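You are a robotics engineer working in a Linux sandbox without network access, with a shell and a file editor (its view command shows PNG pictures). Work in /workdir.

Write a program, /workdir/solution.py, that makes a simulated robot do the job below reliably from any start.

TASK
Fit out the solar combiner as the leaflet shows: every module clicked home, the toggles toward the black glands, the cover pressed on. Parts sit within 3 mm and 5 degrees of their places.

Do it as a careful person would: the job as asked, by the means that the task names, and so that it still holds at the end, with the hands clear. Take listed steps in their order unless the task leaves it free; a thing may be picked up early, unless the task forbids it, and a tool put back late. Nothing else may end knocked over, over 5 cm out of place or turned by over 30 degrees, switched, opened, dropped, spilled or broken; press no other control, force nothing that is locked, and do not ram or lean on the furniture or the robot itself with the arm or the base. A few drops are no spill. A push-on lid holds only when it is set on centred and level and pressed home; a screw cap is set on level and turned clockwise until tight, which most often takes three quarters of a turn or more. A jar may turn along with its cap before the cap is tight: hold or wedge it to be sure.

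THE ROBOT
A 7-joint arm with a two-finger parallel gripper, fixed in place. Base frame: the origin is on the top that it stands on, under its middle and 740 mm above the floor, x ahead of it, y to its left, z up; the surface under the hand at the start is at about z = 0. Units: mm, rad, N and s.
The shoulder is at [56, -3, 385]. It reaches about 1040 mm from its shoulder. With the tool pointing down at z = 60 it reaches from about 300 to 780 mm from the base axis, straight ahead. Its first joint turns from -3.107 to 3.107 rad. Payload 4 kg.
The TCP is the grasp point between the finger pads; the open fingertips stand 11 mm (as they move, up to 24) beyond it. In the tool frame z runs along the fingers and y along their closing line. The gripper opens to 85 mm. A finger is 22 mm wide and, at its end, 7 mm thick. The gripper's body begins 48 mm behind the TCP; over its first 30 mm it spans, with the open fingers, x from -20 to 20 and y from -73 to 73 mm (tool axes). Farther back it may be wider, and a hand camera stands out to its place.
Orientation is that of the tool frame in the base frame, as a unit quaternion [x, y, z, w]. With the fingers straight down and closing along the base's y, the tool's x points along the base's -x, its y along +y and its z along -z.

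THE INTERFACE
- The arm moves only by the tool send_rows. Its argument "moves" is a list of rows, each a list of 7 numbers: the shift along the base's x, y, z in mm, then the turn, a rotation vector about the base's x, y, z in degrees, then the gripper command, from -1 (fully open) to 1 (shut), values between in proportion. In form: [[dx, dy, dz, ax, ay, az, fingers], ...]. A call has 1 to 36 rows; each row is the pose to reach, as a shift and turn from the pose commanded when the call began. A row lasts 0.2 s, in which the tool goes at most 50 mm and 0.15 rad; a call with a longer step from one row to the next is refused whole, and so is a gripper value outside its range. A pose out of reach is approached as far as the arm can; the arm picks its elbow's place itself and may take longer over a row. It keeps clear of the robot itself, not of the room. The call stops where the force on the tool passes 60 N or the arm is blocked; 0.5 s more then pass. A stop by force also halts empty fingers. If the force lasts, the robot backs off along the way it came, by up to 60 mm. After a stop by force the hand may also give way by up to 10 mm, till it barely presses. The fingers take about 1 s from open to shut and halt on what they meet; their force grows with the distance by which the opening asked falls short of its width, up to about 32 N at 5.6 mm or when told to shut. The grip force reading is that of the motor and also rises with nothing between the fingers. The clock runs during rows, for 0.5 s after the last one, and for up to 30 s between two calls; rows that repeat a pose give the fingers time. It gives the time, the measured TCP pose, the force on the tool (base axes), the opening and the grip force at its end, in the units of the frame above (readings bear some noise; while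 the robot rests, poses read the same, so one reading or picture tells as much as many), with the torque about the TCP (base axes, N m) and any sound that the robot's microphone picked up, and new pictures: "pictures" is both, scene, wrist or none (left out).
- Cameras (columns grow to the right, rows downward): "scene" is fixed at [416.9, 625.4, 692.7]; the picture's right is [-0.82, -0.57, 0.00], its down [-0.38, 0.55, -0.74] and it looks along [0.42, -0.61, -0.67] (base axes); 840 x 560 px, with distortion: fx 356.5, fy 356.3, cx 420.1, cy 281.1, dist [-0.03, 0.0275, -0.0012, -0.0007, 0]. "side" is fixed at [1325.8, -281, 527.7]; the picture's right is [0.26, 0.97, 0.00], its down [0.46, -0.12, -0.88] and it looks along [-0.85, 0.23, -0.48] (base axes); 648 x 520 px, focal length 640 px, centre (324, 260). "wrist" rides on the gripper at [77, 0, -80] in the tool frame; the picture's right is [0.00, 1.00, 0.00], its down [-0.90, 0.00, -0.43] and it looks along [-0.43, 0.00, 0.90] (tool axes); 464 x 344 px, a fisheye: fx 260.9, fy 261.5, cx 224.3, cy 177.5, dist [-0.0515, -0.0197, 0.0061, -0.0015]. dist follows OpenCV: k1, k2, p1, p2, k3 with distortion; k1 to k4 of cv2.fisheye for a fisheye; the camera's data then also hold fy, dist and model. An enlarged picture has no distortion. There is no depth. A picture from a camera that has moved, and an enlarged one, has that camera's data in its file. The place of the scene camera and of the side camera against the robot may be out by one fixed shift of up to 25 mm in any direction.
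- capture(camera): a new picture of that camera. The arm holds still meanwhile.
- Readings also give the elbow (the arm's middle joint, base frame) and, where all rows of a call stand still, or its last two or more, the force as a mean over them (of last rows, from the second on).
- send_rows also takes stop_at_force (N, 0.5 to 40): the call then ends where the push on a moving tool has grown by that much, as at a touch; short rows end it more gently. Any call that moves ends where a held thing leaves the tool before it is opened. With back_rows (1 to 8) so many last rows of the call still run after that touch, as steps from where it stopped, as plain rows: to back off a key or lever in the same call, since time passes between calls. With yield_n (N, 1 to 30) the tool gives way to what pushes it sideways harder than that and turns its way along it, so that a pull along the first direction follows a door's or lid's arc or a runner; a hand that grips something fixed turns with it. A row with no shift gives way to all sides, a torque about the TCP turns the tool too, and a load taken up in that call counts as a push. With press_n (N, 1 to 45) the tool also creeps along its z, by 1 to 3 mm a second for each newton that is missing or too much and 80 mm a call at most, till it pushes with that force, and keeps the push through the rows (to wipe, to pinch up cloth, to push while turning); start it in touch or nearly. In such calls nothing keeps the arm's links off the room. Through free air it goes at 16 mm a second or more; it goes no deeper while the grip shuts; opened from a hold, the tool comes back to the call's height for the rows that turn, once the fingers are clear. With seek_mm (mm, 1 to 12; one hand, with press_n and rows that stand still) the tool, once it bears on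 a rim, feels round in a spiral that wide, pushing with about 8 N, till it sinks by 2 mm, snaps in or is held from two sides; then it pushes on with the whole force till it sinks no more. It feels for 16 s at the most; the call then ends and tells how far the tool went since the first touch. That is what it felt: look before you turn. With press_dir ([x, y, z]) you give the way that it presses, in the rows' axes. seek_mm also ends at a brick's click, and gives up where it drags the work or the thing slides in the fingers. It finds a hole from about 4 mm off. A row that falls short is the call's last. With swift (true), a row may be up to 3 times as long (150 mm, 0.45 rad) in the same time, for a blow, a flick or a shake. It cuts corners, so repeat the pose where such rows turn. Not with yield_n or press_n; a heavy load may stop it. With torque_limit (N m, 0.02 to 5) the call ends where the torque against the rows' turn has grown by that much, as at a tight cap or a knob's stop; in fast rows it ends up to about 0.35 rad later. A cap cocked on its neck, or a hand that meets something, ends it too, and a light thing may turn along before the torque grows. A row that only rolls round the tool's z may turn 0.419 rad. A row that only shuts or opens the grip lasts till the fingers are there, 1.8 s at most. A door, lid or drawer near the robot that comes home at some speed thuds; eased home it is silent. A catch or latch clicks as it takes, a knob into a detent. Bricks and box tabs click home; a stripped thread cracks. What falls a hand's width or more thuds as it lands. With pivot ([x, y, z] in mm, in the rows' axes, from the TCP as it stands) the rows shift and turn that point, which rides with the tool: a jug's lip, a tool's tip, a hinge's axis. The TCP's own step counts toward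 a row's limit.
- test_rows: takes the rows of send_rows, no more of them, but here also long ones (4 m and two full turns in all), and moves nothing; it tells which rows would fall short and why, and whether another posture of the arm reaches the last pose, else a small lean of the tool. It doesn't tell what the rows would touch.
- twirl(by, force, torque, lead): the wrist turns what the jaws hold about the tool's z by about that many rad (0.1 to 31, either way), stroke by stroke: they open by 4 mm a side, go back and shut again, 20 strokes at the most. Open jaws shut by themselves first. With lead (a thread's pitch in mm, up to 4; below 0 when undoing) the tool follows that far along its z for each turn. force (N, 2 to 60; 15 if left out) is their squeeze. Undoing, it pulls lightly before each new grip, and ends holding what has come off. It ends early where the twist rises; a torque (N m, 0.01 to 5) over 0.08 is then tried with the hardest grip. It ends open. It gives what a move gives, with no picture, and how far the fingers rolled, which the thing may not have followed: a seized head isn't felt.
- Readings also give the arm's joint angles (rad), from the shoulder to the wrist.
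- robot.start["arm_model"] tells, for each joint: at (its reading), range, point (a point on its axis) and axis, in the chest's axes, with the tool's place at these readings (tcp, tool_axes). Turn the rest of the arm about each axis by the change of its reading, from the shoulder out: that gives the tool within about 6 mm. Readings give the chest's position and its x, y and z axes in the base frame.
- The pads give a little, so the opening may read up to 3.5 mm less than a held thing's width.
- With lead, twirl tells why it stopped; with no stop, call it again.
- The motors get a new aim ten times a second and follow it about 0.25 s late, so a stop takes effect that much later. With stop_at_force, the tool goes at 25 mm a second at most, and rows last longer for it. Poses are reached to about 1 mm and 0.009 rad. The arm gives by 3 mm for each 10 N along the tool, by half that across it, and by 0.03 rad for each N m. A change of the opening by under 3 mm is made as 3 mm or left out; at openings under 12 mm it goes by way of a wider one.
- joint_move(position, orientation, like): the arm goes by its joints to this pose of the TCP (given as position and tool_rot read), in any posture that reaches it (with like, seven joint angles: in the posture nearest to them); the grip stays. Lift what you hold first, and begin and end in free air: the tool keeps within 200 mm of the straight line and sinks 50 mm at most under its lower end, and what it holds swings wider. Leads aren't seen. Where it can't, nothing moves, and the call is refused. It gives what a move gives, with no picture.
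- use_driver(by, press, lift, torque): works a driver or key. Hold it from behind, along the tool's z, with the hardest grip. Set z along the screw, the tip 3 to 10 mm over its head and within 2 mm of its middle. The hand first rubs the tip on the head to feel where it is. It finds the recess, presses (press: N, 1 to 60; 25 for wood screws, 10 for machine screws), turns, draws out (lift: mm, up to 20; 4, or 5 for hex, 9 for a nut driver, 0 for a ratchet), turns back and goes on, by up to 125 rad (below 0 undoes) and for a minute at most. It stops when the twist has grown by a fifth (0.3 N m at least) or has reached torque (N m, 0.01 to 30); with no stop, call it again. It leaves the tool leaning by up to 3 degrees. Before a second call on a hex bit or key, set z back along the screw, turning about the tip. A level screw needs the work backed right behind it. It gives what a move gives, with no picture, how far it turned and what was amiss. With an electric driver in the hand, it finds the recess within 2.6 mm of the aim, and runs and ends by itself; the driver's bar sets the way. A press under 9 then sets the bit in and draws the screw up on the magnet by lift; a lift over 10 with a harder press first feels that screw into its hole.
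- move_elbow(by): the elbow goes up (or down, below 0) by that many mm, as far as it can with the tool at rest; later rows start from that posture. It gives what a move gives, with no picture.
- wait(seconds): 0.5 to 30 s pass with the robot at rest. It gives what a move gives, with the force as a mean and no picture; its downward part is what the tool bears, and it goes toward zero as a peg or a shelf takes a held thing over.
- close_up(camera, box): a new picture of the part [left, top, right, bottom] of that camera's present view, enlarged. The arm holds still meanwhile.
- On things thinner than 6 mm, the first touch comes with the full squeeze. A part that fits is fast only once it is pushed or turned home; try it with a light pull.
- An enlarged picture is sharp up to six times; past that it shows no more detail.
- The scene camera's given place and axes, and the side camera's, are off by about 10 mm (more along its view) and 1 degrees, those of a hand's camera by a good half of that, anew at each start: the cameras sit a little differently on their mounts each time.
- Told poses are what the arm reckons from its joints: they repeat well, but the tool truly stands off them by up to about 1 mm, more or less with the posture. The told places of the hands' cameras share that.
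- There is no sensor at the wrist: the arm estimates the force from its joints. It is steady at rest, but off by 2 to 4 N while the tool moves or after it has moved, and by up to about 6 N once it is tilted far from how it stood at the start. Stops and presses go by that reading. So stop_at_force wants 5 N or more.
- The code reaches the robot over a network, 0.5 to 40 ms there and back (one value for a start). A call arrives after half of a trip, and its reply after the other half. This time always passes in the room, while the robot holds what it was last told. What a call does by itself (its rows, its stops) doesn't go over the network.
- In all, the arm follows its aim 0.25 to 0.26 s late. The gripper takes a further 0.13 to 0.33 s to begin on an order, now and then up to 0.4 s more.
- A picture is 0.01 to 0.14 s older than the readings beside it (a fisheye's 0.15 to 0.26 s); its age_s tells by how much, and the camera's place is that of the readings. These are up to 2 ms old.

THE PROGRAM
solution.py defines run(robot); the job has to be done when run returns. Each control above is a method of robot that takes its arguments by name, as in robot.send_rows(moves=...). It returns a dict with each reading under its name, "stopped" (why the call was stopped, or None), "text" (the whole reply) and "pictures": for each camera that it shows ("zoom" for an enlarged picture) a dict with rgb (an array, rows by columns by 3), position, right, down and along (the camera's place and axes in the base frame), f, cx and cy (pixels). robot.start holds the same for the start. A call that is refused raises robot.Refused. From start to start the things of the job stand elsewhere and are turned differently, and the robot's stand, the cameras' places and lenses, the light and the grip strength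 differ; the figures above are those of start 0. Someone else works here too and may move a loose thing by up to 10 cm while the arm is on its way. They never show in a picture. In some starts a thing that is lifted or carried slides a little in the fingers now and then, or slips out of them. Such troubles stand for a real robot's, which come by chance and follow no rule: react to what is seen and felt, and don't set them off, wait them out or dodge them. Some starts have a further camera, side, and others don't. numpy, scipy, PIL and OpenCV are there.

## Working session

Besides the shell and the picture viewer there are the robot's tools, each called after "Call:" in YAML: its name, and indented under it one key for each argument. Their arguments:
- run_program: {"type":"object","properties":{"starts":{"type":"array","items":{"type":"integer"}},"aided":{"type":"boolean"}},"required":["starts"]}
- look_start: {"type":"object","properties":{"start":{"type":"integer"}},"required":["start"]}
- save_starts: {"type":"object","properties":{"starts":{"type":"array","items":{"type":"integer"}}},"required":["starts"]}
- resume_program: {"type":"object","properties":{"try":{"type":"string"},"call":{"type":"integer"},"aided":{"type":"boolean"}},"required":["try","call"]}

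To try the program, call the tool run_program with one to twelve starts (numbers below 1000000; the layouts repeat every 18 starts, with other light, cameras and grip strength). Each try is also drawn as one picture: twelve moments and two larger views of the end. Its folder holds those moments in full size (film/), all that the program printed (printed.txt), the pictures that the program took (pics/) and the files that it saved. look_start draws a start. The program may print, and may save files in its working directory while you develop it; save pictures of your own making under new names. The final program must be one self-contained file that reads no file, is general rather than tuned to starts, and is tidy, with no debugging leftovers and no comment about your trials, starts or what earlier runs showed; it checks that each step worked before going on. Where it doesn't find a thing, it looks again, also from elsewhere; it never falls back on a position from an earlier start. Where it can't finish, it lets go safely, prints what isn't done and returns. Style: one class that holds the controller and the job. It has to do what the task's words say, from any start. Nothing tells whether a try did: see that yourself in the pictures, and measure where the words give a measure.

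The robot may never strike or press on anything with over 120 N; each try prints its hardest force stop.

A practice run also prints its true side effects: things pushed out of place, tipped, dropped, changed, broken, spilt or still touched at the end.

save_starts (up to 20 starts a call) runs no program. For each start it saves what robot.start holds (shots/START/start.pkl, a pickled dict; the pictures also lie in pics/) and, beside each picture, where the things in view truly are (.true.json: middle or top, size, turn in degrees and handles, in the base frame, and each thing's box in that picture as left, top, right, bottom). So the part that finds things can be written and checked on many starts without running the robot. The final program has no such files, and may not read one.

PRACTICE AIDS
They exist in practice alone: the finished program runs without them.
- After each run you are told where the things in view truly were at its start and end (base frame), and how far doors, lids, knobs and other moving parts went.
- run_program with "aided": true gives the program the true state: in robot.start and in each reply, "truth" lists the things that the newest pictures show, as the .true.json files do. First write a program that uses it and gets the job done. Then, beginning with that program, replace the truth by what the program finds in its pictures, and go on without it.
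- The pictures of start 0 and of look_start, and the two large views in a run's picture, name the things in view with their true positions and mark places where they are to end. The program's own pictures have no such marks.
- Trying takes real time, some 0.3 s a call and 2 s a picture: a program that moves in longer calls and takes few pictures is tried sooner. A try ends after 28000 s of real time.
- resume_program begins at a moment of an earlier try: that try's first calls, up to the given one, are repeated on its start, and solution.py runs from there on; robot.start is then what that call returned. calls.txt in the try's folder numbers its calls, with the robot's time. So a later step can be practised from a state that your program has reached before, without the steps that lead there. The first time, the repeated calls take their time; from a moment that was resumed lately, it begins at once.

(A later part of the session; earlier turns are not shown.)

```bash
cd /workdir; cat src/p2.py
```

```text
# ---------------------------------------------------------------- pictures

MARKS = ('blue', 'red', 'green')
SMALL_MARKS = {'blue': 10.0, 'red': 10.0, 'green': 10.0, 'handle': 8.0, 'gland': 4.0}
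ROUNDING = {'case': 0.5, 'label': 0.5, 'handle': 2.0, 'glass': 0.0, 'green': 0.0}
SURE_MATCH, GOOD_MATCH, FAIR_MATCH = 0.7, 0.6, 0.42
EITHER_WAY = ('upright', 'left', 'front', 'over')
RESTS_TO_TRY = {'breaker': tuple(RESTS)[:5], 'isolator': tuple(RESTS)[:5], 'surge base': EITHER_WAY,
                'cartridge': EITHER_WAY, 'end stop': EITHER_WAY, 'cover': ('upright',)}
KINDS_BY_COLOUR = {'vivid': ('cartridge', 'end stop'), 'white': ('breaker', 'isolator', 'surge base'),
                   'dark': ('surge base', 'cover')}
LOOKALIKES = {'breaker': [turn(z=180)], 'isolator': [turn(z=180)], 'cartridge': [turn(x=90), turn(x=180), turn(x=-90)]}
MAP_OF = {'handle': 'dark', 'gland': 'dark', 'black': 'dark', 'orange': 'vivid', 'yellow': 'vivid', 'slate': 'case',
          'label': 'case'}


def make_view(picture):
    axes = Rotation.from_matrix(np.c_[picture['right'], picture['down'], picture['along']]).as_matrix()
    pose = frame(axes, picture['position'])
    return SimpleNamespace(image=cv2.GaussianBlur(picture['rgb'].astype(np.float32), (0, 0), 0.7),
                           pose=pose, told=pose, f=picture['f'], centre=np.array([picture['cx'], picture['cy']]),
                           size=np.array(picture['rgb'].shape[1::-1]), screens=[], maps=None, riddles=[])


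def project(view, points):
    local = apply(inv(view.pose), points)
    return view.centre + view.f * local[..., :2] / np.maximum(local[..., 2:], 1.0)


def ground(view, pixels, height):
    """Where the rays through these pixels meet a level plane."""
    pixels = np.atleast_2d(pixels)
    rays = np.c_[(pixels - view.centre) / view.f, np.ones(len(pixels))] @ view.pose[:3, :3].T
    return view.pose[:3, 3] + rays * (height - view.pose[2, 3]) / np.minimum(rays[:, 2:], -0.05)


def outline(view, parts, pose, image=None, values=itertools.repeat(1)):
    """Paints the blocks, in their order, as the view sees them."""
    image = np.zeros(view.size[::-1], np.uint8) if image is None else image
    points = apply(pose, corners(parts))
    ahead = ((points - view.pose[:3, 3]) @ view.pose[:3, 2]).min(1) > 10
    for pixels, shown, value in zip(project(view, points), ahead, values):
        if shown:
            cv2.fillConvexPoly(image, cv2.convexHull(np.round(pixels * 16).astype(np.int32)), int(value), shift=4)
    return image


def paint(view, kind, pose):
    """For each colour of a part, where the view should show it."""
    parts, colours = BLOCKS[kind], COLOURS[kind]
    names = list(dict.fromkeys(colours))
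    facing = apply(inv(pose), view.pose[:3, 3])[2] > parts[:, 0, 2]
    order = np.argsort(np.where(colours == names[0], 1, 2 * facing), kind='stable')
    labels = outline(view, parts[order], pose, values=[names.index(c) + 1 for c in colours[order]])
    return {name: labels == k + 1 for k, name in enumerate(names) if name != 'glass'}


def ramp(values, low, high):
    return np.clip((values - low) / (high - low), 0, 1)


def colour_maps(view):
    """How much each pixel looks like each colour (0 to 1), judged against the table around it."""
    if view.maps is None:
        log = np.log(view.image + 8)
        features = np.dstack([log[..., 1] - log[..., 0], log[..., 1] - log[..., 2], log[..., 1]])
        small = cv2.resize(features, (58, 58), interpolation=cv2.INTER_AREA)
        plausible = (small[..., 1] > -0.15) & (small[..., 2] > np.percentile(small[..., 2], 75) - 0.9)
        table = plausible & (small[..., 0] > np.percentile(small[..., 0][plausible], 85) - 0.1)
        for _ in range(3):
            weight = cv2.GaussianBlur(table.astype(np.float32), (0, 0), 7)[..., None]
            level = cv2.GaussianBlur(small * table[..., None], (0, 0), 7)
            level = (level + 0.01 * np.median(small[table], axis=0)) / (weight + 0.01)
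            table = plausible & (small[..., 0] > level[..., 0] - 0.05) & (small[..., 2] > level[..., 2] - 0.4)
        teal, warm, light = cv2.split(features - cv2.resize(level, tuple(view.size)))
        bare = ramp(teal, -0.045, -0.105)
        plain = ramp(warm, 0.35, 0.2) * ramp(warm, -0.3, -0.15) * ramp(teal, -0.6, -0.45)
        dark = ramp(light, -0.25, -0.6) * ramp(teal, 0.05, -0.05) * ramp(warm, 0.45, 0.3)
        vivid = ramp(warm, 0.15, 0.28)
        reddish = ramp(-features[..., 0] / np.maximum(warm, 0.1), 0.2, 0.45)
        view.maps = {
            'table': (1 - bare) * (1 - dark) * (1 - vivid) * ramp(warm, -0.3, -0.15),
            'white': bare * plain * ramp(light, -1.0, -0.6),
            'dark': np.maximum(dark, bare * plain * ramp(light, -0.05, -0.25)),
            'case': np.maximum(bare, dark),
            'slate': np.maximum(dark, bare * plain * ramp(light, 0.15, -0.15)),
            'vivid': vivid * np.maximum(bare, 1 - dark),
            'orange': vivid * reddish,
            'yellow': vivid * (1 - reddish),
            'blue': ramp(warm, -0.15, -0.3),
            'red': ramp(teal, -0.45, -0.65) * ramp(warm, 0.45, 0.3),
            'green': vivid * ramp(teal, -0.1, 0.0),
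        }
    return view.maps


def gains(view):
    """The colour maps as votes from -1 to 1; pixels behind the view's screens cast none."""
    free = np.ones(view.size[::-1], np.float32)
    for parts, pose in view.screens:
        free[outline(view, parts, pose) > 0] = 0
    return {name: (2 * value - 1).astype(np.float32) * free for name, value in colour_maps(view).items()}


def from_above(view, maps, point, span, step):
    """The maps as a camera at the same place would see them looking straight down at a point."""
    count = int(2 * span / step) | 1
    top = SimpleNamespace(pose=frame(np.diag([1.0, -1.0, -1.0]), view.pose[:3, 3]), size=np.array([count, count]),
                          f=(view.pose[2, 3] - point[2]) / step, centre=np.zeros(2))
    top.centre = count // 2 - project(top, point)
    pixels = np.stack(np.meshgrid(np.arange(count), np.arange(count)), axis=-1).reshape(-1, 2)
    source = project(view, ground(top, pixels, point[2])).astype(np.float32).reshape(count, count, 2)
    return top, {name: cv2.remap(value, source, None, cv2.INTER_LINEAR) for name, value in maps.items()}


def match(view, votes, kind, rests, point, span, step, yaws, ring=0):
    """Tries a part at every place within span of a point; gives (score, pose) for each rest and yaw, best first."""
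    radius = 0.62 * np.linalg.norm(opaque(kind)[:, 1].max(0) - opaque(kind)[:, 0].min(0)) + ring + 8
    names = {MAP_OF.get(colour, colour) for colour in COLOURS[kind] if colour != 'glass'} | {'table'}
    top, maps = from_above(view, {name: votes[name] for name in names}, point, span + radius, step)
    size, margin = [next_fast_len(int(top.size[0]), real=True)] * 2, int(span / step)
    spectra = {name: rfft2(value, size) for name, value in maps.items()}
    stamp = SimpleNamespace(pose=top.pose, f=top.f, centre=top.centre - margin, size=top.size - 2 * margin)
    found = []
    for rest in rests:
        level = point[2] if kind == 'cover' else height(kind, rest)
        centre = ground(top, top.size // 2, level)[0]
        for yaw in yaws:
            masks = paint(stamp, kind, resting(kind, rest, yaw, centre))
            layers = [(MAP_OF.get(name, name), mask, SMALL_MARKS.get(name, 1.0)) for name, mask in masks.items()]
            if ring:
                body = np.any(list(masks.values()), axis=0).astype(np.uint8)
                layers.append(('table', cv2.dilate(body, np.ones((3, 3)), iterations=round(ring / step)) > body, 2.0))
            score = irfft2(sum(spectra[name] * rfft2(np.float32(weight) * mask, size).conj()
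                               for name, mask, weight in layers), size)
            _, best, _, peak = cv2.minMaxLoc(score[:2 * margin + 1, :2 * margin + 1])
            spot = ground(top, top.size // 2 + np.array(peak) - margin, level)[0]
            found.append((best * step ** 2, resting(kind, rest, yaw, spot)))
    return sorted(found, key=lambda item: -item[0])


@lru_cache(maxsize=None)
def edges(kind):
    """A part's edges in short pieces: middles, half vectors, the two face normals, rounding, worth."""
    parts, pieces = BLOCKS[kind], []
    for (low, high), colour in zip(parts, COLOURS[kind]):
        step, worth = 14 if kind == 'box' or colour == 'glass' else 6, 0.1 if colour == 'glass' else 1.0
        for axis, ends in itertools.product(range(3), itertools.product((-1, 1), repeat=2)):
            length = high[axis] - low[axis]
            if length < 3 or colour == 'gland':
                continue
            along, first, second = np.roll(np.eye(3), -axis, axis=0) * [[1], [ends[0]], [ends[1]]]
            count = int(np.ceil(length / step))
            for k in range(count):
                point = (low + high) / 2 + (high - low) * ((first + second) / 2 + along * ((k + 0.5) / count - 0.5))
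                probes = point + 0.04 * np.array([first + second, first - second, second - first])
                filled = inside(probes, parts)
                if not filled.any() or (filled[0] and filled.sum() == 2):
                    rounding = 0 if filled.any() else ROUNDING.get(colour, 0.8)
                    pieces.append((point, along * length / count / 2, first, second, rounding, worth))
    return [np.array(column) for column in zip(*pieces)]


def hidden(points, eye, parts):
    """Which points are screened from the eye by the blocks, all in one frame."""
    ray = eye - points
    ray = np.where(abs(ray) < 1e-9, 1e-9, ray)[:, None]
    first, second = (parts[:, 0] + 0.02 - points[:, None]) / ray, (parts[:, 1] - 0.02 - points[:, None]) / ray
    enter, leave = np.minimum(first, second).max(2), np.maximum(first, second).min(2)
    return ((enter < leave) & (leave > 1e-4) & (enter < 1)).any(1)


def unscreened(view, points, others, border=2):
    """Which points are in the picture and not behind its screens or the other things."""
    pixels = project(view, points)
    seen = (pixels > border).all(1) & (pixels < view.size - 1 - border).all(1)
    for parts, place in [*view.screens, *others]:
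        seen[seen] = ~hidden(apply(inv(place), points[seen]), apply(inv(place), view.pose[:3, 3]), parts)
    return seen


def trace(view, kind, pose, reach, others):
    """For each visible piece of edge, the picture's contrast across it, out to reach on both sides."""
    points, halves, first, second, rounding, worth = edges(kind)
    eye = apply(inv(pose), view.pose[:3, 3])
    world = apply(pose, points)
    pixels = project(view, world)
    run = project(view, apply(pose, points + halves)) - pixels
    seen = unscreened(view, world, [(opaque(kind), pose), *others], border=6) & (np.linalg.norm(run, axis=1) > 1.2)
    if seen.sum() < 8:
        return None
    points, halves, first, second, rounding, run = (
        column[seen] for column in (points, halves, first, second, rounding, run))
    normal = unit(np.cross(halves, points - eye))
    a, b = (normal * first).sum(1, keepdims=True), (normal * second).sum(1, keepdims=True)
    inward = np.where(a * b > 0, normal * np.sign(a + b) - first - second, -0.29 * (first + second))
    points = points + inward * rounding[:, None]
    pixels, across = project(view, apply(pose, points)), unit(run[:, ::-1] * [-1, 1])
    grain = apply(inv(view.pose) @ pose, points)[:, 2] / view.f
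    count = int(2 * max(1.5, reach / np.median(grain))) + 2
    grid = (pixels[:, None, None] + across[:, None, None] * np.arange(-count - 1, count + 2)[:, None, None] / 2
            + run[:, None, None] * np.linspace(-0.75, 0.75, 7)[:, None])
    samples = cv2.remap(view.image, grid.reshape(len(pixels), -1, 2).astype(np.float32), None, cv2.INTER_LINEAR,
                        borderMode=cv2.BORDER_REPLICATE).reshape(len(pixels), -1, 7, 3).mean(2)
    return SimpleNamespace(points=points, pixels=pixels, across=across, grain=grain, worth=worth[seen],
                           steps=np.arange(-count, count + 1) / 2,
                           contrast=np.linalg.norm(samples[:, 2:] - samples[:, :-2], axis=2))


def sweep(view, kind, pose, spread, others, axes):
    """Tries a grid of poses within the spread; gives the one with most contrast on its edges, and the grid's step."""
    pivot = frame(axes, apply(pose, middle(kind)))
    lever = np.linalg.norm(edges(kind)[0] - middle(kind), axis=1).max()
    seen = trace(view, kind, pose, 1.5 * (np.linalg.norm(spread[:3]) + lever * np.radians(max(spread[3:]))), others)
    if seen is None:
        return pose, 1.0
    moves = [pivot @ twist(unit_step) @ inv(pivot) @ pose for unit_step in np.eye(6)]
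    shifted = np.array([project(view, apply(moved, seen.points)) for moved in moves])
    slopes = ((shifted - seen.pixels) * seen.across).sum(2)
    extent = 1.3 * np.array(spread) * np.sqrt((slopes ** 2).mean(1))
    step = 1.0
    while np.prod(2 * (extent // step) + 1) > 8000:
        step *= 1.15
    grid = np.stack(np.meshgrid(*[np.arange(-n, n + 1) * 1.3 * s * step / max(e, 1e-9)
                                  for n, s, e in zip(extent // step, spread, extent)]), axis=-1).reshape(-1, 6)
    profile = np.sqrt(np.minimum(seen.contrast, 25))
    profile = cv2.GaussianBlur(cv2.dilate(profile, np.ones((1, int(1.5 * step) | 1))), (0, 0), step, sigmaY=0.01)
    index = np.clip(np.rint(2 * grid @ slopes).astype(int) + len(seen.steps) // 2, 0, len(seen.steps) - 1)
    score = profile[np.arange(len(profile)), index].mean(1) - 0.02 * ((grid / spread) ** 2).sum(1)
    return pivot @ twist(grid[score.argmax()]) @ inv(pivot) @ pose, step * np.median(seen.grain)


def sightings(view, kind, pose, reach, others):
    """Rows for the visible pieces of edge: the point, the plane in which the view shows it, strength, noise, worth."""
    seen = trace(view, kind, pose, reach, others)
    if seen is None:
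        return np.zeros((0, 10))
    contrast, steps = seen.contrast, seen.steps[1:-1]
    peaks = (contrast[:, 1:-1] >= contrast[:, 2:]) & (contrast[:, 1:-1] > contrast[:, :-2])
    best = (np.sqrt(contrast[:, 1:-1]) * peaks * np.exp(-(steps / steps[-1]) ** 2)).argmax(1)
    before, peak, after = (contrast[np.arange(len(best)), best + k] for k in range(3))
    offset = steps[best] + 0.25 * np.clip((before - after) / np.minimum(before - 2 * peak + after, -1e-6), -1, 1)
    found = (seen.pixels + seen.across * offset[:, None] - view.centre) / view.f
    planes = unit(np.c_[seen.across, -(seen.across * found).sum(1)]) @ view.pose[:3, :3].T
    return np.c_[seen.points, planes, planes @ view.pose[:3, 3], ramp(peak, 1.0, 10) * peaks.any(1),
                 0.12 + 0.4 * seen.grain, seen.worth]


def refine(views, kind, pose, expected, spread, others, axes, reaches):
    """Draws a part's edges onto the nearest ones in the views; gives the pose and how well they lie there (0 to 1)."""
    scale = np.r_[1, 1, 1, [np.pi / 180] * 3]
    firmness = 1 / (np.array(spread) * scale) ** 2
< truncated lines 254-381 >
...  elif area[own].sum() < 120:
            factor = 0
        elif colour == 'handle':
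            around = shown & ~own & (abs(points - (0, 0, 63)) < (38, 20, 1)).all(1)
            contrast = share('dark', own) - (0 if lenient or not around.any() else share('dark', around))
            factor *= 1.25 * ramp(contrast, 0.3, 0.65)
        else:
            hue = share(MAP_OF.get(colour, colour) if lenient else colour, own)
            factor *= ramp(1 - share('table', own), 0.3, 0.7) * (0.75 + 0.25 * ramp(hue, 0.1, 0.6))
    return float(factor), marked


def thickest(view, patch):
    """The pixel deepest inside a patch, and that depth in mm."""
    depth = cv2.distanceTransform(np.pad(patch.astype(np.uint8), 1), cv2.DIST_L2, 3)[1:-1, 1:-1]
    _, radius, _, pixel = cv2.minMaxLoc(depth)
    return pixel, radius * apply(inv(view.pose), ground(view, pixel, 20)[0])[2] / view.f


def table_in(view):
    """The part of the picture that shows the table and what is on it."""
    table = cv2.morphologyEx((colour_maps(view)['table'] > 0.7).astype(np.uint8), cv2.MORPH_OPEN, np.ones((11, 11)))
    count, labels, stats, _ = cv2.connectedComponentsWithStats(table)
    if count > 1:
        large = 1 + np.flatnonzero(stats[1:, cv2.CC_STAT_AREA] > 0.2 * stats[1:, cv2.CC_STAT_AREA].max())
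        table = np.isin(labels, large).astype(np.uint8)
        cv2.fillConvexPoly(table, cv2.convexHull(cv2.findNonZero(table)), 1)
    return table


def candidates(view, votes, kinds, pixel):
    """The likeliest ways for a part of these kinds to make the patch of colour round a pixel."""
    for kind in kinds:
        level, span, ring = (70, 24, 6) if kind == 'cover' else (25, 40, 0)
        guesses = match(view, votes, kind, RESTS_TO_TRY[kind], ground(view, pixel, level)[0], span, 2.0,
                        range(0, 180, 6) if kind == 'cover' else range(0, 360, 12), ring)
        taken = []
        for score, pose in guesses:
            if score < max(300, 0.65 * guesses[0][0]):
                break
            same_rest = [other for other in taken if other[2, :3] @ pose[2, :3] > 0.9]
            if len(same_rest) < 4 and all(np.sum(pose[:3, :3] * other[:3, :3]) < 2.85 for other in same_rest):
                taken.append(pose)
                yield kind, pose


def recheck(view, part, others):
    """A part fitted anew; where its toggle or window does not show, also in the ways that give the same outline."""
    best = own = examine(view, part.kind, part.pose, others, lenient=part.marked or part.astray)
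    centre = shift(*middle(part.kind))
    for twin in () if own.marked else LOOKALIKES.get(part.kind, ()):
        pose = own.pose @ centre @ twin @ inv(centre)
        rival = examine(view, part.kind, shift(z=lowest(part.kind, own.pose) - lowest(part.kind, pose)) @ pose, others)
        if rival.merit > best.merit + 0.05 and (rival.marked or not part.marked):
            best = rival
    own.marked |= part.marked
    return best


def in_place(view, part, others):
    """Whether the view shows a part at its pose, with its toggle or window where that should be."""
    seen = examine(view, part.kind, part.pose, others, lenient=True)
    return seen.merit > 0.48 and near(seen.pose, part.pose, 2.8, 4.5) and (seen.marked or part.kind not in LOOKALIKES)


def framing(parts):
    """The middle and the radius of a picture of these parts."""
    points = np.concatenate([apply(part.pose, corners(BLOCKS[part.kind])) for part in parts]).reshape(-1, 3)
    centre = (points.min(0) + points.max(0)) / 2
    return centre, np.clip(np.linalg.norm(points - centre, axis=1).max() + 25, 80, 130)


def clash(first, second):
    """Whether two parts take up the same room; the cover is hollow, so another part may lie under it."""
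    return clearance(*(placed(COVER_SHELL, part.pose) if part.kind == 'cover' != other.kind else bulk(part)
                       for part, other in ((first, second), (second, first)))) < -3


def settle(parts, new):
    """The parts with a new one among them, unless a better match already takes up its room."""
    rivals = [part for part in parts if clash(part, new)]
    if any(rival.merit >= new.merit + 0.15 * new.inspected for rival in rivals):
        return parts
    return [part for part in parts if part not in rivals] + [new]


def scan(view, known, standing, suspect=None):
    """The loose parts as they are now: known ones checked against the view, and new ones found in it."""
    parts, doubtful = [], []
    for k, part in enumerate(known):
        others, sure = standing + [solid(other) for other in parts + known[k + 1:]], True
        if in_sight(view, part.kind, part.pose, others) >= 0.85:
            seen = recheck(view, part, others)
            sure = part is not suspect and seen.merit > np.clip(part.merit - 0.2, GOOD_MATCH, SURE_MATCH)
            if seen.merit < FAIR_MATCH:
                continue
            part.pose, part.merit, part.marked = seen.pose, seen.merit, seen.marked
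        (parts if sure else doubtful).append(part)
    votes = gains(view)
    furniture = np.concatenate([placed(*screen) for screen in standing])
    off_table = 1 - table_in(view)
    for colour, kinds in KINDS_BY_COLOUR.items():
        tried = off_table.copy()
        for _ in range(7):
            others = standing + [solid(part) for part in parts]
            covered = covering(view, view.screens + others)
            patch = cv2.morphologyEx((votes[colour] > 0.2).astype(np.uint8), cv2.MORPH_CLOSE, np.ones((3, 3)))
            pixel, depth = thickest(view, patch > cv2.dilate(tried | covered, np.ones((3, 3))))
            if depth < 4.5:
                break
            free = {name: value * (covered == 0) for name, value in votes.items()}
            options = [examine(view, kind, pose, others, yaw_spread=7)
                       for kind, pose in candidates(view, free, kinds, pixel)
                       if clearance(placed(BLOCKS[kind], pose), furniture) > -5
                       and in_sight(view, kind, pose, others) >= 0.5]
            best = max(options, key=lambda part: part.merit, default=None)
            best = best and recheck(view, best, others)
            if best and best.merit > GOOD_MATCH and in_sight(view, best.kind, best.pose, others) >= 0.85:
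                parts = settle(parts, best)
            if best not in parts:
                spot = ground(view, pixel, 20)[0]
                view.riddles.append((depth, spot))
                cv2.circle(tried, pixel, int(35 * view.f / np.linalg.norm(spot - view.pose[:3, 3])), 1, -1)
    for part in doubtful:
        for other in [other for other in parts if other.kind == part.kind and other not in known]:
            for pose in alike(other.kind, other.pose):
                if near(pose, part.pose, 4, 8):
                    parts.remove(other)
                    if other.merit > part.merit:
                        part.pose, part.merit = pose, other.merit
        parts = settle(parts, part)
    return parts


# ---------------------------------------------------------------- parts that lie any old way

def strokes(view, known):
    """The straight edges in a view that the known things do not account for, as rays through their two ends."""
    red, green, blue = cv2.split(view.image)
    found = [cv2.createLineSegmentDetector(quant=1.0).detect(shade.astype(np.uint8))[0]
             for shade in (green, 128 + (red - blue) / 2)]
    lines = np.concatenate([np.zeros((0, 2, 2)), *(each.reshape(-1, 2, 2) for each in found if each is not None)])
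    explained, screens = covering(view, view.screens), [solid(part) for part in known]
    for part in known:
        points, halves = edges(part.kind)[:2]
        ends = apply(part.pose, np.stack([points - halves, points + halves], axis=1))
        pixels = project(view, ends[unscreened(view, ends.mean(1), screens)])
        cv2.polylines(explained, np.rint(pixels).astype(np.int32), False, 1, 3)
    column, row = np.clip(np.rint(np.linspace(lines[:, 0], lines[:, 1], 9)), 0, view.size - 1).astype(int).T
    lines = lines[(explained[row, column].mean(1) < 0.7) & (np.linalg.norm(lines[:, 1] - lines[:, 0], axis=1) > 10)]
    return unit(np.dstack([(lines - view.centre) / view.f, np.ones((len(lines), 2))]) @ view.pose[:3, :3].T)


def rods(views, known):
    """The edges in space on which three or more views agree, but for printed lines: their ends and their weights."""
    each = [strokes(view, known) for view in views]
    cards = [inv(part.pose) for part in known if part.kind == 'leaflet']
    owner = np.repeat(np.arange(len(views)), [len(rays) for rays in each])
    rays, eyes = np.concatenate(each), np.array([view.pose[:3, 3] for view in views])[owner]
    planes, runs = unit(np.cross(rays[:, 0], rays[:, 1])), rays[:, 1] - rays[:, 0]
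    levels, found, weights = (eyes * planes).sum(1), [], []
    for ray, eye, plane, own in zip(rays, eyes, planes, owner):
        ends = eye + ((levels - planes @ eye)[:, None] / (planes @ ray.T + 1e-12))[..., None] * ray
        along = np.einsum('nek,nk->ne', unit(ends - eyes[:, None] + 1e-9), runs) / (runs ** 2).sum(1)[:, None]
        shared = np.ptp(np.clip(along, -0.5, 0.5), axis=1) / np.maximum(np.ptp(along, axis=1), 1)
        mates = (owner != own) & (shared > 0.35) & (abs(ends[..., 2] - 65) < 70).all(1) & (abs(planes @ plane) < 0.995)
        agree = np.maximum(1 - (abs(ends[mates] @ planes[mates].T - levels[mates]).max(1) / 1.2) ** 2, 0)
        support = sum(agree[:, owner[mates] == k].max(1, initial=0) for k in range(len(views)))
        if support.max(initial=0) > 1.5:
            rod = ends[mates][support.argmax()]
            if all(abs(apply(card, rod)[:, 1]).max() > 3 for card in cards):
                found.append(rod)
                weights.append(support.max() - 1)
    return np.reshape(found, (-1, 2, 3)), np.array(weights)


def trihedra(ends, weights):
    """Frames, best first, along whose axes many rods nearby run; each with a table of those rods and axes."""
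    runs, middles = unit(ends[:, 1] - ends[:, 0]), ends.mean(1)
    weights = weights * np.linalg.norm(ends[:, 1] - ends[:, 0], axis=1)
    close = np.linalg.norm(middles[:, None] - middles, axis=2) < 70
    found, taken = [], []
    for i, j in np.argwhere(np.triu(close & (abs(runs @ runs.T) < 0.12))):
        normal = unit(np.cross(runs[i], runs[j]))
        axes = np.c_[runs[i], np.cross(normal, runs[i]), normal]
        for _ in range(2):
            cosines = runs @ axes
            shares = cosines * (abs(cosines) > 0.994) * (weights * close[i] * close[j])[:, None]
            left, _, right = np.linalg.svd(runs.T @ shares + 1e-3 * axes)
            axes = left @ right
        found.append((np.sort(abs(shares).sum(0))[:2].sum(), frame(axes, (middles[i] + middles[j]) / 2), shares != 0))
    for _, pose, members in sorted(found, key=lambda item: -item[0]):
        steps = (inv(other) @ pose for other in taken)
        if not any(np.linalg.norm(step[:3, 3]) < 35 and abs(step[:3, :3]).max(0).min() > 0.995 for step in steps):
            taken.append(pose)
            yield pose, members


@lru_cache(maxsize=None)
def core(kind):
    """The middle of a part's largest opaque block, and the colour map in which it shows."""
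    k = np.argmax(np.prod(BLOCKS[kind][:, 1] - BLOCKS[kind][:, 0], axis=1) * (COLOURS[kind] != 'glass'))
    return BLOCKS[kind][k].mean(0), MAP_OF.get(COLOURS[kind][k], 'case')


def any_poses(kind, ends, weights, eyes):
    """Poses of a part, however it may lean, that bring its edges onto the rods; best first."""
    (points, halves), anchor, found = edges(kind)[:2], core(kind)[0], []
    for pose, members in itertools.islice(trihedra(ends, weights), 25):
        local = apply(inv(pose), ends)
        beads, axis, weight = map(np.array, zip(*[
            (bead, axis, weights[k]) for k, axis in np.argwhere(members)
            for bead in np.linspace(*local[k], 2 + int(np.ptp(local[k, :, axis]) / 3))]))
        for axes in QUARTER_TURNS:
            if kind == 'cover' and pose[2, :3] @ axes[:, 2] < 0.6:
                continue
            seen_from = apply(inv(pose @ frame(axes)), eyes) + anchor
            shown = np.mean([~hidden(points, eye, opaque(kind)) for eye in seen_from], axis=0)
            i, j = np.nonzero((axis[:, None] == abs(halves @ axes.T).argmax(1)) & (shown > 0.3))
            cells = np.rint((beads[i] - (points[j] - anchor) @ axes.T) / 2 + 32).astype(int)
            worth = weight[i] * np.sqrt(shown[j]) * abs(halves[j]).max(1) * ((cells >= 0) & (cells < 64)).all(1)
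            votes = np.bincount(np.clip(cells, 0, 63) @ [4096, 64, 1], worth, 64 ** 3).astype(np.float32)
            votes = uniform_filter(votes.reshape(64, 64, 64), 3)
            for _ in range(3):
                peak = np.array(np.unravel_index(votes.argmax(), votes.shape))
                found.append((votes.max(), pose @ frame(axes, 2 * (peak - 32)) @ shift(*-anchor)))
                votes[tuple(slice(max(k - 2, 0), k + 3) for k in peak)] = 0
    return [pose for _, pose in sorted(found, key=lambda item: -item[0])]


def weigh(views, kind, pose, others):
    """A part fitted to all the views at once, and rated."""
    pose, merit = refine(views, kind, pose, pose, (4, 4, 4, 5, 5, 5), others, np.eye(3), (3.5, 2, 1.2, 0.7))
    ratings = [colour_rating(view, kind, pose, others, lenient=True)
               for view in views if in_sight(view, kind, pose, others) > 0.2]
    factor, marked = np.mean(ratings, axis=0) if len(ratings) > len(views) / 2 else (0, 0)
    return Part(kind, pose, merit * factor * (1.1 if marked else 1), bool(marked), inspected=True)


def locate(views, kind, fixed, loose, guess):
    """The best match for a part that may lie any way on or against the fixed and the loose things; or None."""
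    known, (anchor, colour) = fixed + loose, core(kind)
    others = [solid(part) for part in known]
    firm, around = (np.concatenate([TABLE, *map(bulk, parts)]) for parts in (fixed, known))
    poses = [guess, *any_poses(kind, *rods(views, known), [view.pose[:3, 3] for view in views])]
    cores = np.array([apply(pose, anchor) for pose in poses])
    votes, tried, found = np.zeros(len(poses)), [], []
    for view in views:
        seen = unscreened(view, cores, others)
        column, row = np.rint(project(view, cores[seen])).astype(int).T
        votes[seen] += colour_maps(view)[colour][row, column] - 0.6
    for pose in itertools.compress(poses, votes > 0):
        if (len(tried) < 60 and not any(near(twin, other, 4, 8) for twin in alike(kind, pose) for other in tried)
                and clearance(placed(opaque(kind), pose), firm) > -5
                and clearance(placed(BLOCKS[kind], pose), around) < 6):
            tried.append(pose)
            part = weigh(views, kind, pose, others)
            if part.merit > GOOD_MATCH and clearance(placed(opaque(kind), part.pose), firm) > -3:
                found.append(part)
    return max(found, key=lambda part: part.merit, default=None)
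```

```bash
cd /workdir; sed -n 250,385p src/p2.py
```

```text
def refine(views, kind, pose, expected, spread, others, axes, reaches):
    """Draws a part's edges onto the nearest ones in the views; gives the pose and how well they lie there (0 to 1)."""
    scale = np.r_[1, 1, 1, [np.pi / 180] * 3]
    firmness = 1 / (np.array(spread) * scale) ** 2
    for reach in reaches:
        rows = np.concatenate([sightings(view, kind, pose, reach, others) for view in views])
        if len(rows) == 0:
            return pose, 0.0
        points, planes, (levels, strength, noise, worth) = rows[:, :3], rows[:, 3:6], rows[:, 6:].T
        for _ in range(3):
            world, pivot = apply(pose, points), apply(pose, middle(kind))
            miss = (world * planes).sum(1) - levels
            weight = strength / (1 + (miss / np.maximum(noise, reach / 3)) ** 2) / (3 * noise) ** 2
            slopes = np.c_[planes @ axes, np.cross(world - pivot, planes) @ axes]
            drift = np.r_[(pivot - apply(expected, middle(kind))) @ axes,
                          rotvec(pose[:3, :3] @ expected[:3, :3].T) @ axes] * scale
            change = -np.linalg.solve(slopes.T * weight @ slopes + np.diag(firmness),
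                                      slopes.T @ (weight * miss) + firmness * drift)
            pose = frame(axes, pivot) @ twist(change / scale) @ inv(frame(axes, pivot)) @ pose
    return pose, np.average(np.exp(-0.5 * (miss / (1.5 * noise)) ** 2) * np.sqrt(strength), weights=worth)


def fit(view, kind, expected, spread, others=(), axes=np.eye(3)):
    """The pose at which a part's edges lie on those in the view, and how well they do (0 to 1).

    Spread is how far that may well be from the expected pose, along and about the axes (mm, degrees).
    """
    pose, step = sweep(view, kind, expected, spread, others, axes)
    return refine([view], kind, pose, expected, spread, others, axes, (2.0 * step + 0.5, 1.2 * step + 0.4, 0.8, 0.6))


def box_in(view, point, span, yaws):
    """The box's pose in one view, and how well its edges agree."""
    _, guess = match(view, gains(view), 'box', ['upright'], point, span, 2.5, yaws, ring=12)[0]
    pose, _ = fit(view, 'box', guess, (6, 6, 9, 0.6, 0.6, 2))
    return fit(view, 'box', pose, (2, 2, 4, 1, 1, 1))


def right_way_round(view, box):
    """How much better the pose fits than its half turn, by the label strip, the black stop and the glands."""
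    def rating(pose):
        masks = paint(view, 'box', pose)
        label, stop = (np.log(view.image[masks[name]] + 8).mean() for name in ('label', 'black'))
        return label - stop - colour_maps(view)['table'][masks['gland']].mean()
    return rating(box) - rating(box @ turn(z=180))


def calibrate(views, poses):
    """The wrist camera's true seat on its mount and the box's pose, from the box as each view shows it."""
    level = shift(*poses[0][:2, 3]) @ turn(z=heading(poses[0][:3, 0]))
    marks = corners(blocks((-70, 70, -45, 45, 5, 30)))[0]
    best = np.zeros(12)
    for spread in (2.5, 1.5, None):
        relative = [inv(view.pose) @ pose for view, pose in zip(views, poses)]

        def misses(x):
            gaps = [apply(view.told @ twist(x[:6]) @ seen, marks) - apply(level @ twist(x[6:]), marks)
                    for view, seen in zip(views, relative)]
            return np.r_[np.ravel(gaps) / 1.2, x / [8, 8, 8, 1, 1, 1, 30, 30, 0.05, 0.1, 0.1, 3]]

        best = least_squares(misses, best, loss='soft_l1').x
        mount, box = twist(best[:6]), level @ twist(best[6:])
        for view in views:
            view.pose = view.told @ mount
        if spread:
            poses = [fit(view, 'box', box, (spread, spread, spread, 0.4, 0.4, 0.4))[0] for view in views]
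    return mount, box


def solid(part):
    """A part as a screen: its opaque blocks and its pose."""
    return opaque(part.kind), part.pose


def bulk(part):
    return placed(BLOCKS[part.kind], part.pose)


def covering(view, screens):
    covered = np.zeros(view.size[::-1], np.uint8)
    for parts, pose in screens:
        outline(view, parts, pose, covered)
    return covered


def in_sight(view, kind, pose, others):
    """The share of a part's corners that are in the picture and not behind something else."""
    return unscreened(view, apply(pose, corners(opaque(kind)).reshape(-1, 3)), others).mean()


def examine(view, kind, pose, others, lenient=False, yaw_spread=4):
    """Fits a part near a pose and rates it; unless lenient, a toggle or window that fails to show rules it out."""
    pose, merit = fit(view, kind, pose, (3, 3, 1.0, 0.2, 0.2, yaw_spread), others)
    factor, marked = colour_rating(view, kind, pose, others, lenient)
    return Part(kind, pose, merit * factor * (0.85 if rest_of(pose) in ('front', 'back', 'over') else 1.0), marked)


@lru_cache(maxsize=None)
def skin(kind):
    """Points spread over a part's faces, clear of their edges: places, normals times area, and colours."""
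    found = []
    for (low, high), colour in zip(BLOCKS[kind], COLOURS[kind]):
        counts = np.ceil((high - low) / (2.5 if colour in MARKS else 7))
        ticks = [np.linspace(a + 1.3, b - 1.3, int(n)) for a, b, n in zip(low, high, counts)]
        for axis, side in itertools.product(range(3), (-1, 1)):
            face = [[(low, high)[side > 0][k]] if k == axis else ticks[k] for k in range(3)]
            areas = np.delete((high - low) / counts, axis)
            if areas.min() > 1:
                found += [(point, side * np.eye(3)[axis] * areas.prod(), colour) for point in itertools.product(*face)]
    return [np.array(column) for column in zip(*found)]


def colour_rating(view, kind, pose, others, lenient):
    """A factor for how well a part's colours show where they should, and whether its toggle or window does."""
    points, normals, colours = skin(kind)
    area = (normals * unit(apply(inv(pose), view.pose[:3, 3]) - points)).sum(1)
    shown = area > 0.22 * np.linalg.norm(normals, axis=1)
    shown[shown] = unscreened(view, apply(pose, points[shown]), [(opaque(kind), pose), *others])
    column, row = np.rint(project(view, apply(pose, points))).astype(int).T

    def share(name, where):
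        return np.average(colour_maps(view)[name][row[where], column[where]], weights=area[where])

    grain = np.linalg.norm(apply(pose, middle(kind)) - view.pose[:3, 3]) / view.f
    factor, marked = 1.0, False
    for colour in set(colours) - {'glass'}:
        own = shown & (colours == colour)
        if colour in MARKS:
            if area[own].sum() > 22 * max(1, grain ** 2):
                marked = bool(share(colour, own) > 0.25)
                factor *= 1.15 if marked else 0.8 * lenient
        elif area[own].sum() < 120:
            factor = 0
        elif colour == 'handle':
            around = shown & ~own & (abs(points - (0, 0, 63)) < (38, 20, 1)).all(1)
            contrast = share('dark', own) - (0 if lenient or not around.any() else share('dark', around))
```

```bash
cd /workdir; cat dev1.py; cat sol_dev.py | head -30; cat lg.sh; cat dv.py; ls runs | tail -30; sed -n 1,140p src/p4.py
```

```text
import pickle,time,contextlib,traceback,sys
from lay import *
np.set_printoptions(suppress=True,precision=1,linewidth=170)
def r1(x): return np.round(np.array(x,float),1)
def six(p): return r1(np.r_[p[:3,3],rotvec(p[:3,:3])])
def tag(p): return f'{p.kind[:5]}:{rest_of(p.pose)[:2]}({p.centre[0]:.0f},{p.centre[1]:.0f}){p.merit:.2f}'+'*'*p.marked
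class Dev(Fitter):
    verbose=False
    def say(s,*a): print(f'[{s.robot.n} {s.reading["time_s"]:.0f}s]',*a,flush=True)
    def picture(s,point,radius):
        v=super().picture(point,radius); v.rgb=s.robot.last['pictures']['zoom']['rgb']; v.tool=s.tool; v.q=s.joints; v.truth=s.robot.last.get('truth'); v.held=s.held and (s.held.kind,s.held.pose.copy()); v.n=s.robot.n; v.items=[]
        v.seated=[(p.kind,p.pose) for p in s.seated]; v.known=[(p.kind,p.pose,p.merit,p.marked) for p in s.loose]
        s.flush(); s.views=[v]; return v
    def flush(s):
        with open('log.pkl','ab') as f:
            for v in s.views: pickle.dump((SimpleNamespace(**{**v.__dict__,'image':None,'maps':None}),dict(box=s.box,mount=s.mount,leaflet=s.leaflet and s.leaflet.pose,fixed=s.fixed,area=s.area)),f)
        s.views=[]
    def note(s,v,suspect=None):
        b=list(s.loose); super().note(v,suspect); v.items=[(p.kind,p.pose) for p in s.loose]
        g=[tag(p) for p in b if p not in s.loose]; n=[tag(p) for p in s.loose if p not in b]
        if g or n: s.say('  note','-',*g,'+',*n)
        v.maps=None
        if s.area is not None:
            for t in v.truth or []:
                if max(t['size'])<200 and 'combiner' not in t['name'] and 'foot_top_z' in t and all(np.linalg.norm(p.centre-t['centre'])>8 for p in s.loose+s.seated):
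                    key=(t['name'],*np.round(np.array(t['centre'])/4))
                    if key not in s.__dict__.setdefault('odd',set()): s.odd.add(key); s.say('  UNSEEN',t['name'],t['centre'],'box',r1(apply(inv(s.box),t['centre'])).round(),'tilt',t['tilt'],t['foot_top_z'])
    def study(s,point):
        if not s.missing(): return
        b=list(s.loose); n=s.robot.n; super().study(point); v=s.views[-1]; v.items=[(p.kind,p.pose) for p in s.loose]; v.known=[(p.kind,p.pose,p.merit,p.marked) for p in s.loose]
        s.say('study',r1(apply(inv(s.box),point)).round(),'calls',s.robot.n-n,[(tag(p),p.astray*1,apply(inv(s.box),p.centre).round().tolist(),round(np.degrees(np.arccos(p.pose[2,2]))),min((round(np.linalg.norm(p.centre-t['centre']),1) for t in v.truth or []),default=None)) for p in s.loose if p not in b].__str__().replace('np.float64','').replace('np.int64',''))
    def nudge(s,p): n=len(s.dragged); s.say('nudge',tag(p)); super().nudge(p); s.say('NUDGE',[r1(apply(inv(s.box),e[:3,3])) for e in s.dragged[n:]])
    def leg(s,q,h=3):
        q0,t0,n=s.joints,s.reading['time_s'],s.robot.n
        super().leg(q,h)
        e=s.reading['time_s']-t0-0.65-2.87*abs(s.joints-q0).max()
        if s.robot.n==n+1 and (e-s.robot.gap>0.8 or abs(s.joints-q).max()>0.2): s.say('DETOUR',round(e,1),round(s.robot.gap,1),q0.round(2).tolist(),q.round(2).tolist(),round(abs(s.joints-q).max(),2),bool(s.held))
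    def inspect(s,p): s.say('inspect',tag(p)); super().inspect(p)
    def pick(s,p,g): s.say('PICK',tag(p),'w',g.width,'tilt',round(np.degrees(np.arccos(min(1,-(p.pose@g.pose)[2,2]))))); super().pick(p,g)
    def put_down(s,rest): s.say('put_down',rest); super().put_down(rest)
    def push_home(s):
        s.say('push_home'); s.verbose=True; k=s.held.kind
        try: super().push_home(); s.say('SEATED',k)
        finally: s.verbose=False
    def check_seats(s,parts,*views):
        import main
        n=s.robot.n; orig=main.in_place; rec=[]
        def ip(view,part,others):
            e=examine(view,part.kind,part.pose,others,True); d=inv(part.pose)@e.pose
            rec.append(f'{part.kind[0]}{e.merit:.2f}/{np.linalg.norm(d[:3,3]):.1f}/{np.linalg.norm(rotvec(d[:3,:3])):.1f}'+'*'*e.marked); view.items=view.items+[(e.kind,e.pose)]
            return orig(view,part,others)
        main.in_place=ip
        try: super().check_seats(parts,*views)
        finally:
            main.in_place=orig; v=s.views[-1]
            s.say('  seat' if len(parts)==1 else 'AUDIT',*rec,'calls',s.robot.n-n,[(r1(apply(inv(parts[-1].pose),t['centre'])-middle(parts[-1].kind)).tolist(),t['tilt']) for t in v.truth or [] if np.linalg.norm(t['centre']-parts[-1].centre)<9])
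    def check_hold(s,first=False):
        a=s.held.pose; v=super().check_hold(first); s.say('  hold',six(inv(a)@s.held.pose),round(s.held.merit,2),'open',s.reading['opening']); v.items=[(s.held.kind,s.tool@s.held.pose)]
        return v
    def move(s,goal,*a,**k):
        ok=super().move(goal,*a,**k); r=s.reading
        p=inv(s.seat(s.held.kind).pose)@s.tool@s.held.pose if s.verbose and s.held else None
        if p is not None and (p[2,3]<7 or not ok): s.say('    ~',six(p),'F',r1(r['ft_force']@s.box[:3,:3]),'M',r1(r['moment']@s.box[:3,:3]),(r['stopped'] or '')[:50],r.get('heard') or '')
        elif not ok or r.get('heard'): s.say('   stop' if not ok else '   heard',(r['stopped'] or '')[:150] or ' '.join(l for l in r['text'].splitlines() if 'short' in l),r.get('heard') or '')
        return ok
class Tap:
    def __init__(s,r): s.r=r; s.n=0; s.q=s.p=0; s.c=time.process_time(); s.gap=0; s.since=0
    def __getattr__(s,n):
        f=getattr(s.r,n)
        if n in('start','Refused'): return f
        def g(**k):
            s.since+=time.process_time()-s.c; s.c=time.process_time()
            try: s.last=f(**k); s.gap=s.since; s.since=s.since*(n=='close_up'); s.c=time.process_time()
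            except s.r.Refused as e:
                print('REFUSED',n,e,{a:np.round(b,2).tolist() for a,b in k.items() if a not in('moves','camera')},'from',s.q,s.p); raise
            s.n+=1
            s.q=s.last.get('joint angles',s.q); s.p=s.last.get('position',s.p)
            if n!='send_rows' and s.last.get('heard'): print('   HEARD',n,s.last['heard'])
            return s.last
        return g
def run(robot,res=None,job=None):
    t0=time.time(); end='done'
    if res: d=resumed(robot,*res)
    else: d=Dev(Tap(robot)); d.views=[]; d.start0=robot.start
    pickle.dump({k:v for k,v in d.start0.items() if k in('pictures','position','tool_rot')},open('start.pkl','wb'))
    with open('out.txt','w') as f, contextlib.redirect_stdout(f):
        try:
            if job and not res: d.survey()
            if job: job(d)
            d.fit_out()
        except Exception as e: traceback.print_exc(file=f); end=repr(e)
    d.flush()
    o=open('out.txt').read()
    print(end,'seated',len(d.seated),'picks',o.count('PICK'),'troubles',o.count('Trouble:'),'cpu',round(time.process_time()),'wall',round(time.time()-t0))
def resumed(robot,run,n):
    """a Dev with the state that an earlier try had at call n"""
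    from dv import load; L=load(run,False); v=[v for v in L['views'] if v.n<=n][-1]
    st=L['start']
    t=Tap(robot); d=Dev(SimpleNamespace(start=st)); d.robot=t; d.start0=st; t.n=n; d.views=[]
    d.reading=robot.start if 'tool_rot' in robot.start else t.wait(seconds=0.5); d.aim=d.tool
    d.box,d.area,d.mount=L['box'],L['area'],L['mount']; d.place_leaflet(L['leaflet'])
    d.loose=[Part(*k) for k in v.known]; [setattr(p,'inspected',p.astray) for p in d.loose]; d.seats=[Part(k,d.box@p) for k,p in SEATS]; d.seated=[x for x in d.seats if any(near(x.pose,k[1],1,1) for k in v.seated)]
    if v.held:
        d.held=Part(*v.held); w=min((z[2] for z in ZONES[d.held.kind]),key=lambda w:abs(w-d.reading['opening']))
        d.grip=SimpleNamespace(pose=inv(d.held.pose),width=w); d.width=w-SQUEEZE
    else: d.width=min(85,d.reading['opening'])
    return d
def truth(d,name=''):
    r=d.robot.send_rows(moves=[[0,0,0,0,0,0,1-2*d.width/85]],pictures='both')
    print('  truth',[(t['name'][-7:],r1(apply(inv(d.box),t['centre'])).tolist(),t['tilt']) for t in r['truth'] if name in t['name'] and abs(apply(inv(d.box),t['centre'])[1])<40])
import sys; sys.path.insert(0,'/workdir')
from dev1 import run
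#!/bin/sh
# short log of a run
grep -v '    ~' runs/$1/out.txt | grep -v 'hold \[ *-\?0\.[0-9]* *-\?0\.[0-9]* *-\?0\.[0-9]* .*\] 0\.[6-9]' | sed 's/; the commanded pose.*//' | cut -c1-${2:-140}
import pickle,time,glob
from main import *
from vw import tile
np.set_printoptions(precision=2,suppress=True,linewidth=160)
class Lazy(SimpleNamespace):
    def __getattr__(s,k):
        if k!='image': raise AttributeError(k)
        return cv2.GaussianBlur(s.rgb.astype(np.float32),(0,0),.7)
def load(run,lazy=True):
    f=open(glob.glob(f'/workdir/runs/{run}/log.pkl')[0],'rb'); L=pickle.load(f)
    if isinstance(L,tuple):
        R=[L]
        while True:
            try: R.append(pickle.load(f))
            except Exception: break
        L=dict(R[-1][1],views=[r[0] for r in R],start=pickle.load(open(f.name[:-7]+'start.pkl','rb')))
    L['views']=[Lazy(**{'riddles':[]}|{k:x for k,x in v.__dict__.items() if k!='image'}) for v in L['views']]
    return L
def draw(v,items,sc=1,tag='',screens=True):
    im=cv2.resize(v.rgb[...,::-1].copy(),None,fx=sc,fy=sc,interpolation=cv2.INTER_CUBIC)
    if screens:
        for parts,pose in v.screens:
            m=cv2.resize(outline(v,parts,pose),None,fx=sc,fy=sc); cv2.drawContours(im,cv2.findContours(m,0,1)[0],-1,(255,0,255))
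    for kind,pose,*c in items:
        P,H=edges(kind)[:2]; ok=~hidden(P,apply(inv(pose),v.pose[:3,3]),BLOCKS[kind][COLOURS[kind]!='glass'])
        for a,b in zip(project(v,apply(pose,(P-H*.6)[ok])),project(v,apply(pose,(P+H*.6)[ok]))):
            if abs(np.r_[a,b]).max()<3000: cv2.line(im,tuple((((a+.5)*sc-.5)*16).astype(int)),tuple((((b+.5)*sc-.5)*16).astype(int)),c[0] if c else (0,0,255),1,cv2.LINE_AA,4)
    cv2.putText(im,str(tag),(5,20),0,.6,(0,255,255),2)
    return im
def mapim(v):
    m=colour_maps(v); C=dict(table=(90,90,0),white=(255,255,255),dark=(140,0,140),orange=(0,120,255),yellow=(0,255,255),blue=(255,0,0),red=(0,0,255),green=(0,255,0))
    im=np.zeros(v.rgb.shape,np.float32)
    for k,c in C.items(): im=im*(1-m[k][...,None])+m[k][...,None]*np.array(c)
    return im.astype(np.uint8)
069_start600
069_start601
069_start602
069_start603
069_start604
069_start605
070_start700
070_start701
070_start702
070_start703
070_start704
070_start705
070_start706
070_start707
070_start708
070_start709
070_start710
070_start711
071_start712
071_start713
071_start714
071_start715
071_start716
071_start717
071_start718
071_start719
071_start720
071_start721
071_start722
071_start723

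# ---------------------------------------------------------------- the job

SEATS = [*[('breaker', shift(x, 0, 7.3)) for x in (-67, -49, -31, -13)], ('isolator', shift(14, 0, 7.3)),
         ('surge base', shift(50, 0, 7.3)), ('cartridge', shift(41, 0, 29.4)), ('cartridge', shift(59, 0, 29.4)),
         ('end stop', shift(72.5, 0, 7.3)), ('cover', shift(0, 0, 25.2))]
FIRST_TOUCH = {'cartridge': 6, 'cover': 6}
SQUEEZE = 9.0
CARRY_LEVELS = (0, 100, 120, 140, 165, 195)
MARGINS = (3.0, 1.0, 0.0, -0.8)
WORK_AREA = (580, 380)
SEARCH_GRIDS = (((-320, -130), (-320, 120), (-100, 120), (-100, -130), (120, -130), (120, 120), (320, 120),
                 (320, -130)),
                ((450, -150), (450, 150), (220, 200), (220, 0), (220, -220), (0, -220), (0, 200), (-220, 200),
                 (-220, 0), (-220, -220), (-470, -150), (-470, 150)))
SEARCH_SLANTS = ((0, 0), (0.35, 0.35), (-0.35, 0.35), (0, -0.45))
CHECK_SLANTS = ((-0.4, 0.3), (-0.2, -0.4), (0, 0), (0.3, 0.3))
ROUND_VIEWS = ((0, 0), (0, 0.5), (-0.35, 0.35), (-0.5, 0), (-0.35, -0.35), (0, -0.5), (0.35, -0.35), (0.5, 0),
               (0.35, 0.35))
LEAFLET_TILES = [blocks(*[(x, x + 55, 1.5, 60, z, z + 54) for x in range(-220, 220, 55) for z in rows])
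                 for rows in (range(100, 300, 54), (-8, 46))]
CALIBRATION_VIEWS = ((-150, 5, 270, 0), (-90, -10, 270, 100), (-70, -32, 290, 0), (-10, -5, 290, -120),
                     (0, 15, 270, 0), (10, -5, 290, 120), (70, -32, 290, 0), (90, -10, 270, -100), (150, 5, 270, 0))


class Trouble(Exception):
    """A step went wrong; it may be tried again after a new look."""

    def __init__(self, text, tries=1):
        super().__init__(text)
        self.tries = tries


class Fitter:
    """Drives the arm and fits out the box."""

    def __init__(self, robot):
        self.robot = robot
        self.reading = robot.start
        self.aim = self.tool
        self.width = FULLY_OPEN
        self.lens = robot.start['pictures']['wrist']
        self.camera = inv(self.tool) @ make_view(self.lens).pose
        self.mount = np.eye(4)
        self.box = self.leaflet = self.area = None
        self.seats = [Part(kind, pose) for kind, pose in SEATS]
        self.loose, self.seated, self.vanished = [], [], []
        self.hints, self.failures, self.dragged = [], [], []
        self.held = self.grip = self.attempt = None
        self.clicked = False
        self.fixed = placed(STAND, np.eye(4))

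    # ------------------------------------------------------------ moving

    @property
    def tool(self):
        return frame(Rotation.from_quat(self.reading['tool_rot']).as_matrix(), self.reading['position'])

    @property
    def joints(self):
        return np.array(self.reading['joint angles'])

    def move(self, goal, step=30.0, hold=1, **options):
        """Goes straight to a pose; tells whether it got there without a stop."""
        change = np.r_[goal[:3, 3] - self.aim[:3, 3], rotvec(goal[:3, :3] @ self.aim[:3, :3].T)]
        count = int(np.ceil(max(np.linalg.norm(change[:3]) / step, np.linalg.norm(change[3:]) / 5, 1)))
        rows = [[*(change * min(k / count, 1)).tolist(), 1 - 2 * self.width / FULLY_OPEN]
                for k in range(1, min(count + hold, 36) + 1)]
        self.reading = self.robot.send_rows(moves=rows, **options)
        self.clicked |= any(sound in str(self.reading.get('heard')) for sound in ('snap', 'click'))
        arrived = count <= 36 and not self.reading['stopped'] and 'short' not in self.reading['text']
        self.aim = goal if arrived else self.tool
        return arrived

    def creep(self, goal, force=12.0):
        """Goes slowly to a pose where nothing should be in the way."""
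        if not self.move(goal, stop_at_force=force):
            raise Trouble(f"the hand did not get through ({self.reading['stopped']})")

    def set_fingers(self, width):
        self.width = float(np.clip(width, 0, FULLY_OPEN))
        self.move(self.aim, hold=0)

    def skyline(self):
        """The room to travel above: all that is on the table counts as tall, unless a load is better kept low.

        Then the box counts, and each loose part wherever someone may have moved it.
        """
        if not self.held or self.missing().total() > 1:
            return placed(blocks((-2000, 2000, -2000, 2000, -100, CARRY_HEIGHT - 20)), np.eye(4))
        rows = [(-2000, 2000, -2000, 2000, -100, 35), (-140, 140, -115, 105, 0, CARRY_HEIGHT - 20)]
        for part in self.loose:
            points = apply(inv(self.box) @ part.pose, corners(BLOCKS[part.kind])).reshape(-1, 3)
            rows.append(np.c_[points.min(0) - 110, points.max(0) + [110, 110, 3]].ravel())
        return placed(blocks(*rows), self.box)

    def travel_room(self, q, tool=None):
        """The gap round the arm and its load in a posture."""
        tool = links(q)[2] if tool is None else tool
        span = (self.grip.width, self.grip.width) if self.held else (0, FULLY_OPEN)
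        moving = np.r_[forearm(q), placed(np.r_[HAND_BODY, fingers(*span)], tool)]
        if self.held:
            moving = np.r_[moving, placed(BLOCKS[self.held.kind], tool @ self.held.pose)]
        return clearance(moving, np.r_[self.fixed, self.skyline()])

    def carrying_pose(self, way):
        """The lowest pose on the way up from a part's place at which the loaded hand has room to travel."""
        for pose in np.linspace(way.lifted, way.above, 5):
            if posture(pose) is not None and self.travel_room(posture(pose), pose) > 24:
                break
        return pose

    def route(self, goal):
        """Postures to pass by joint moves so that the arm keeps clear, ending at the goal; or None."""
        def detours(pose, q):
            yield 0, []
            for rise in (50, 130, 240):
                for higher in itertools.islice(raised(pose, rise), 1):
                    yield 60 + rise + 60 * abs(posture(higher) - q).max(), [posture(higher)]
                yield 90 + rise, [q - np.eye(7)[1] * rise / 500]
            yield 400, [q - [0.25 * q[0], 0.2, 0, 0, 0, 0, 0]]

        start, end = self.joints, posture(goal)
        pairs = sorted(itertools.product(detours(self.aim, start), detours(goal, end)), key=lambda p: p[0][0] + p[1][0])
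        ways = [level_way(start, end, level) for level in CARRY_LEVELS if self.held]
        ways += [first + second for (_, first), (_, second) in pairs]
        tightest = min(self.travel_room(start), self.travel_room(end)) - 4
        for margin, way in itertools.product((18, 8), ways):
            legs = list(itertools.pairwise([start, *way, end]))
            if all(self.travel_room(q) >= min(margin, tightest)
                   for a, b in legs for q in np.linspace(a, b, 3 + int(abs(a - b).max() / 0.08))[1:]):
                return [q for a, b in legs for q in self.split(a, b) + [b]]
        return None

    def split(self, start, end):
        """Stops on a joint move that keep each leg so short and straight that the robot needs no way of its own."""
        path = np.array([links(q)[2][:3, 3] for q in np.linspace(start, end, 9)])
        bow = np.linalg.norm(path - np.linspace(path[0], path[-1], 9), axis=1).max()
        if abs(end - start).max() < 1.2 and bow < 150 and path[:, 2].min() > min(path[0, 2], path[-1, 2]) - 35:
            return []
```

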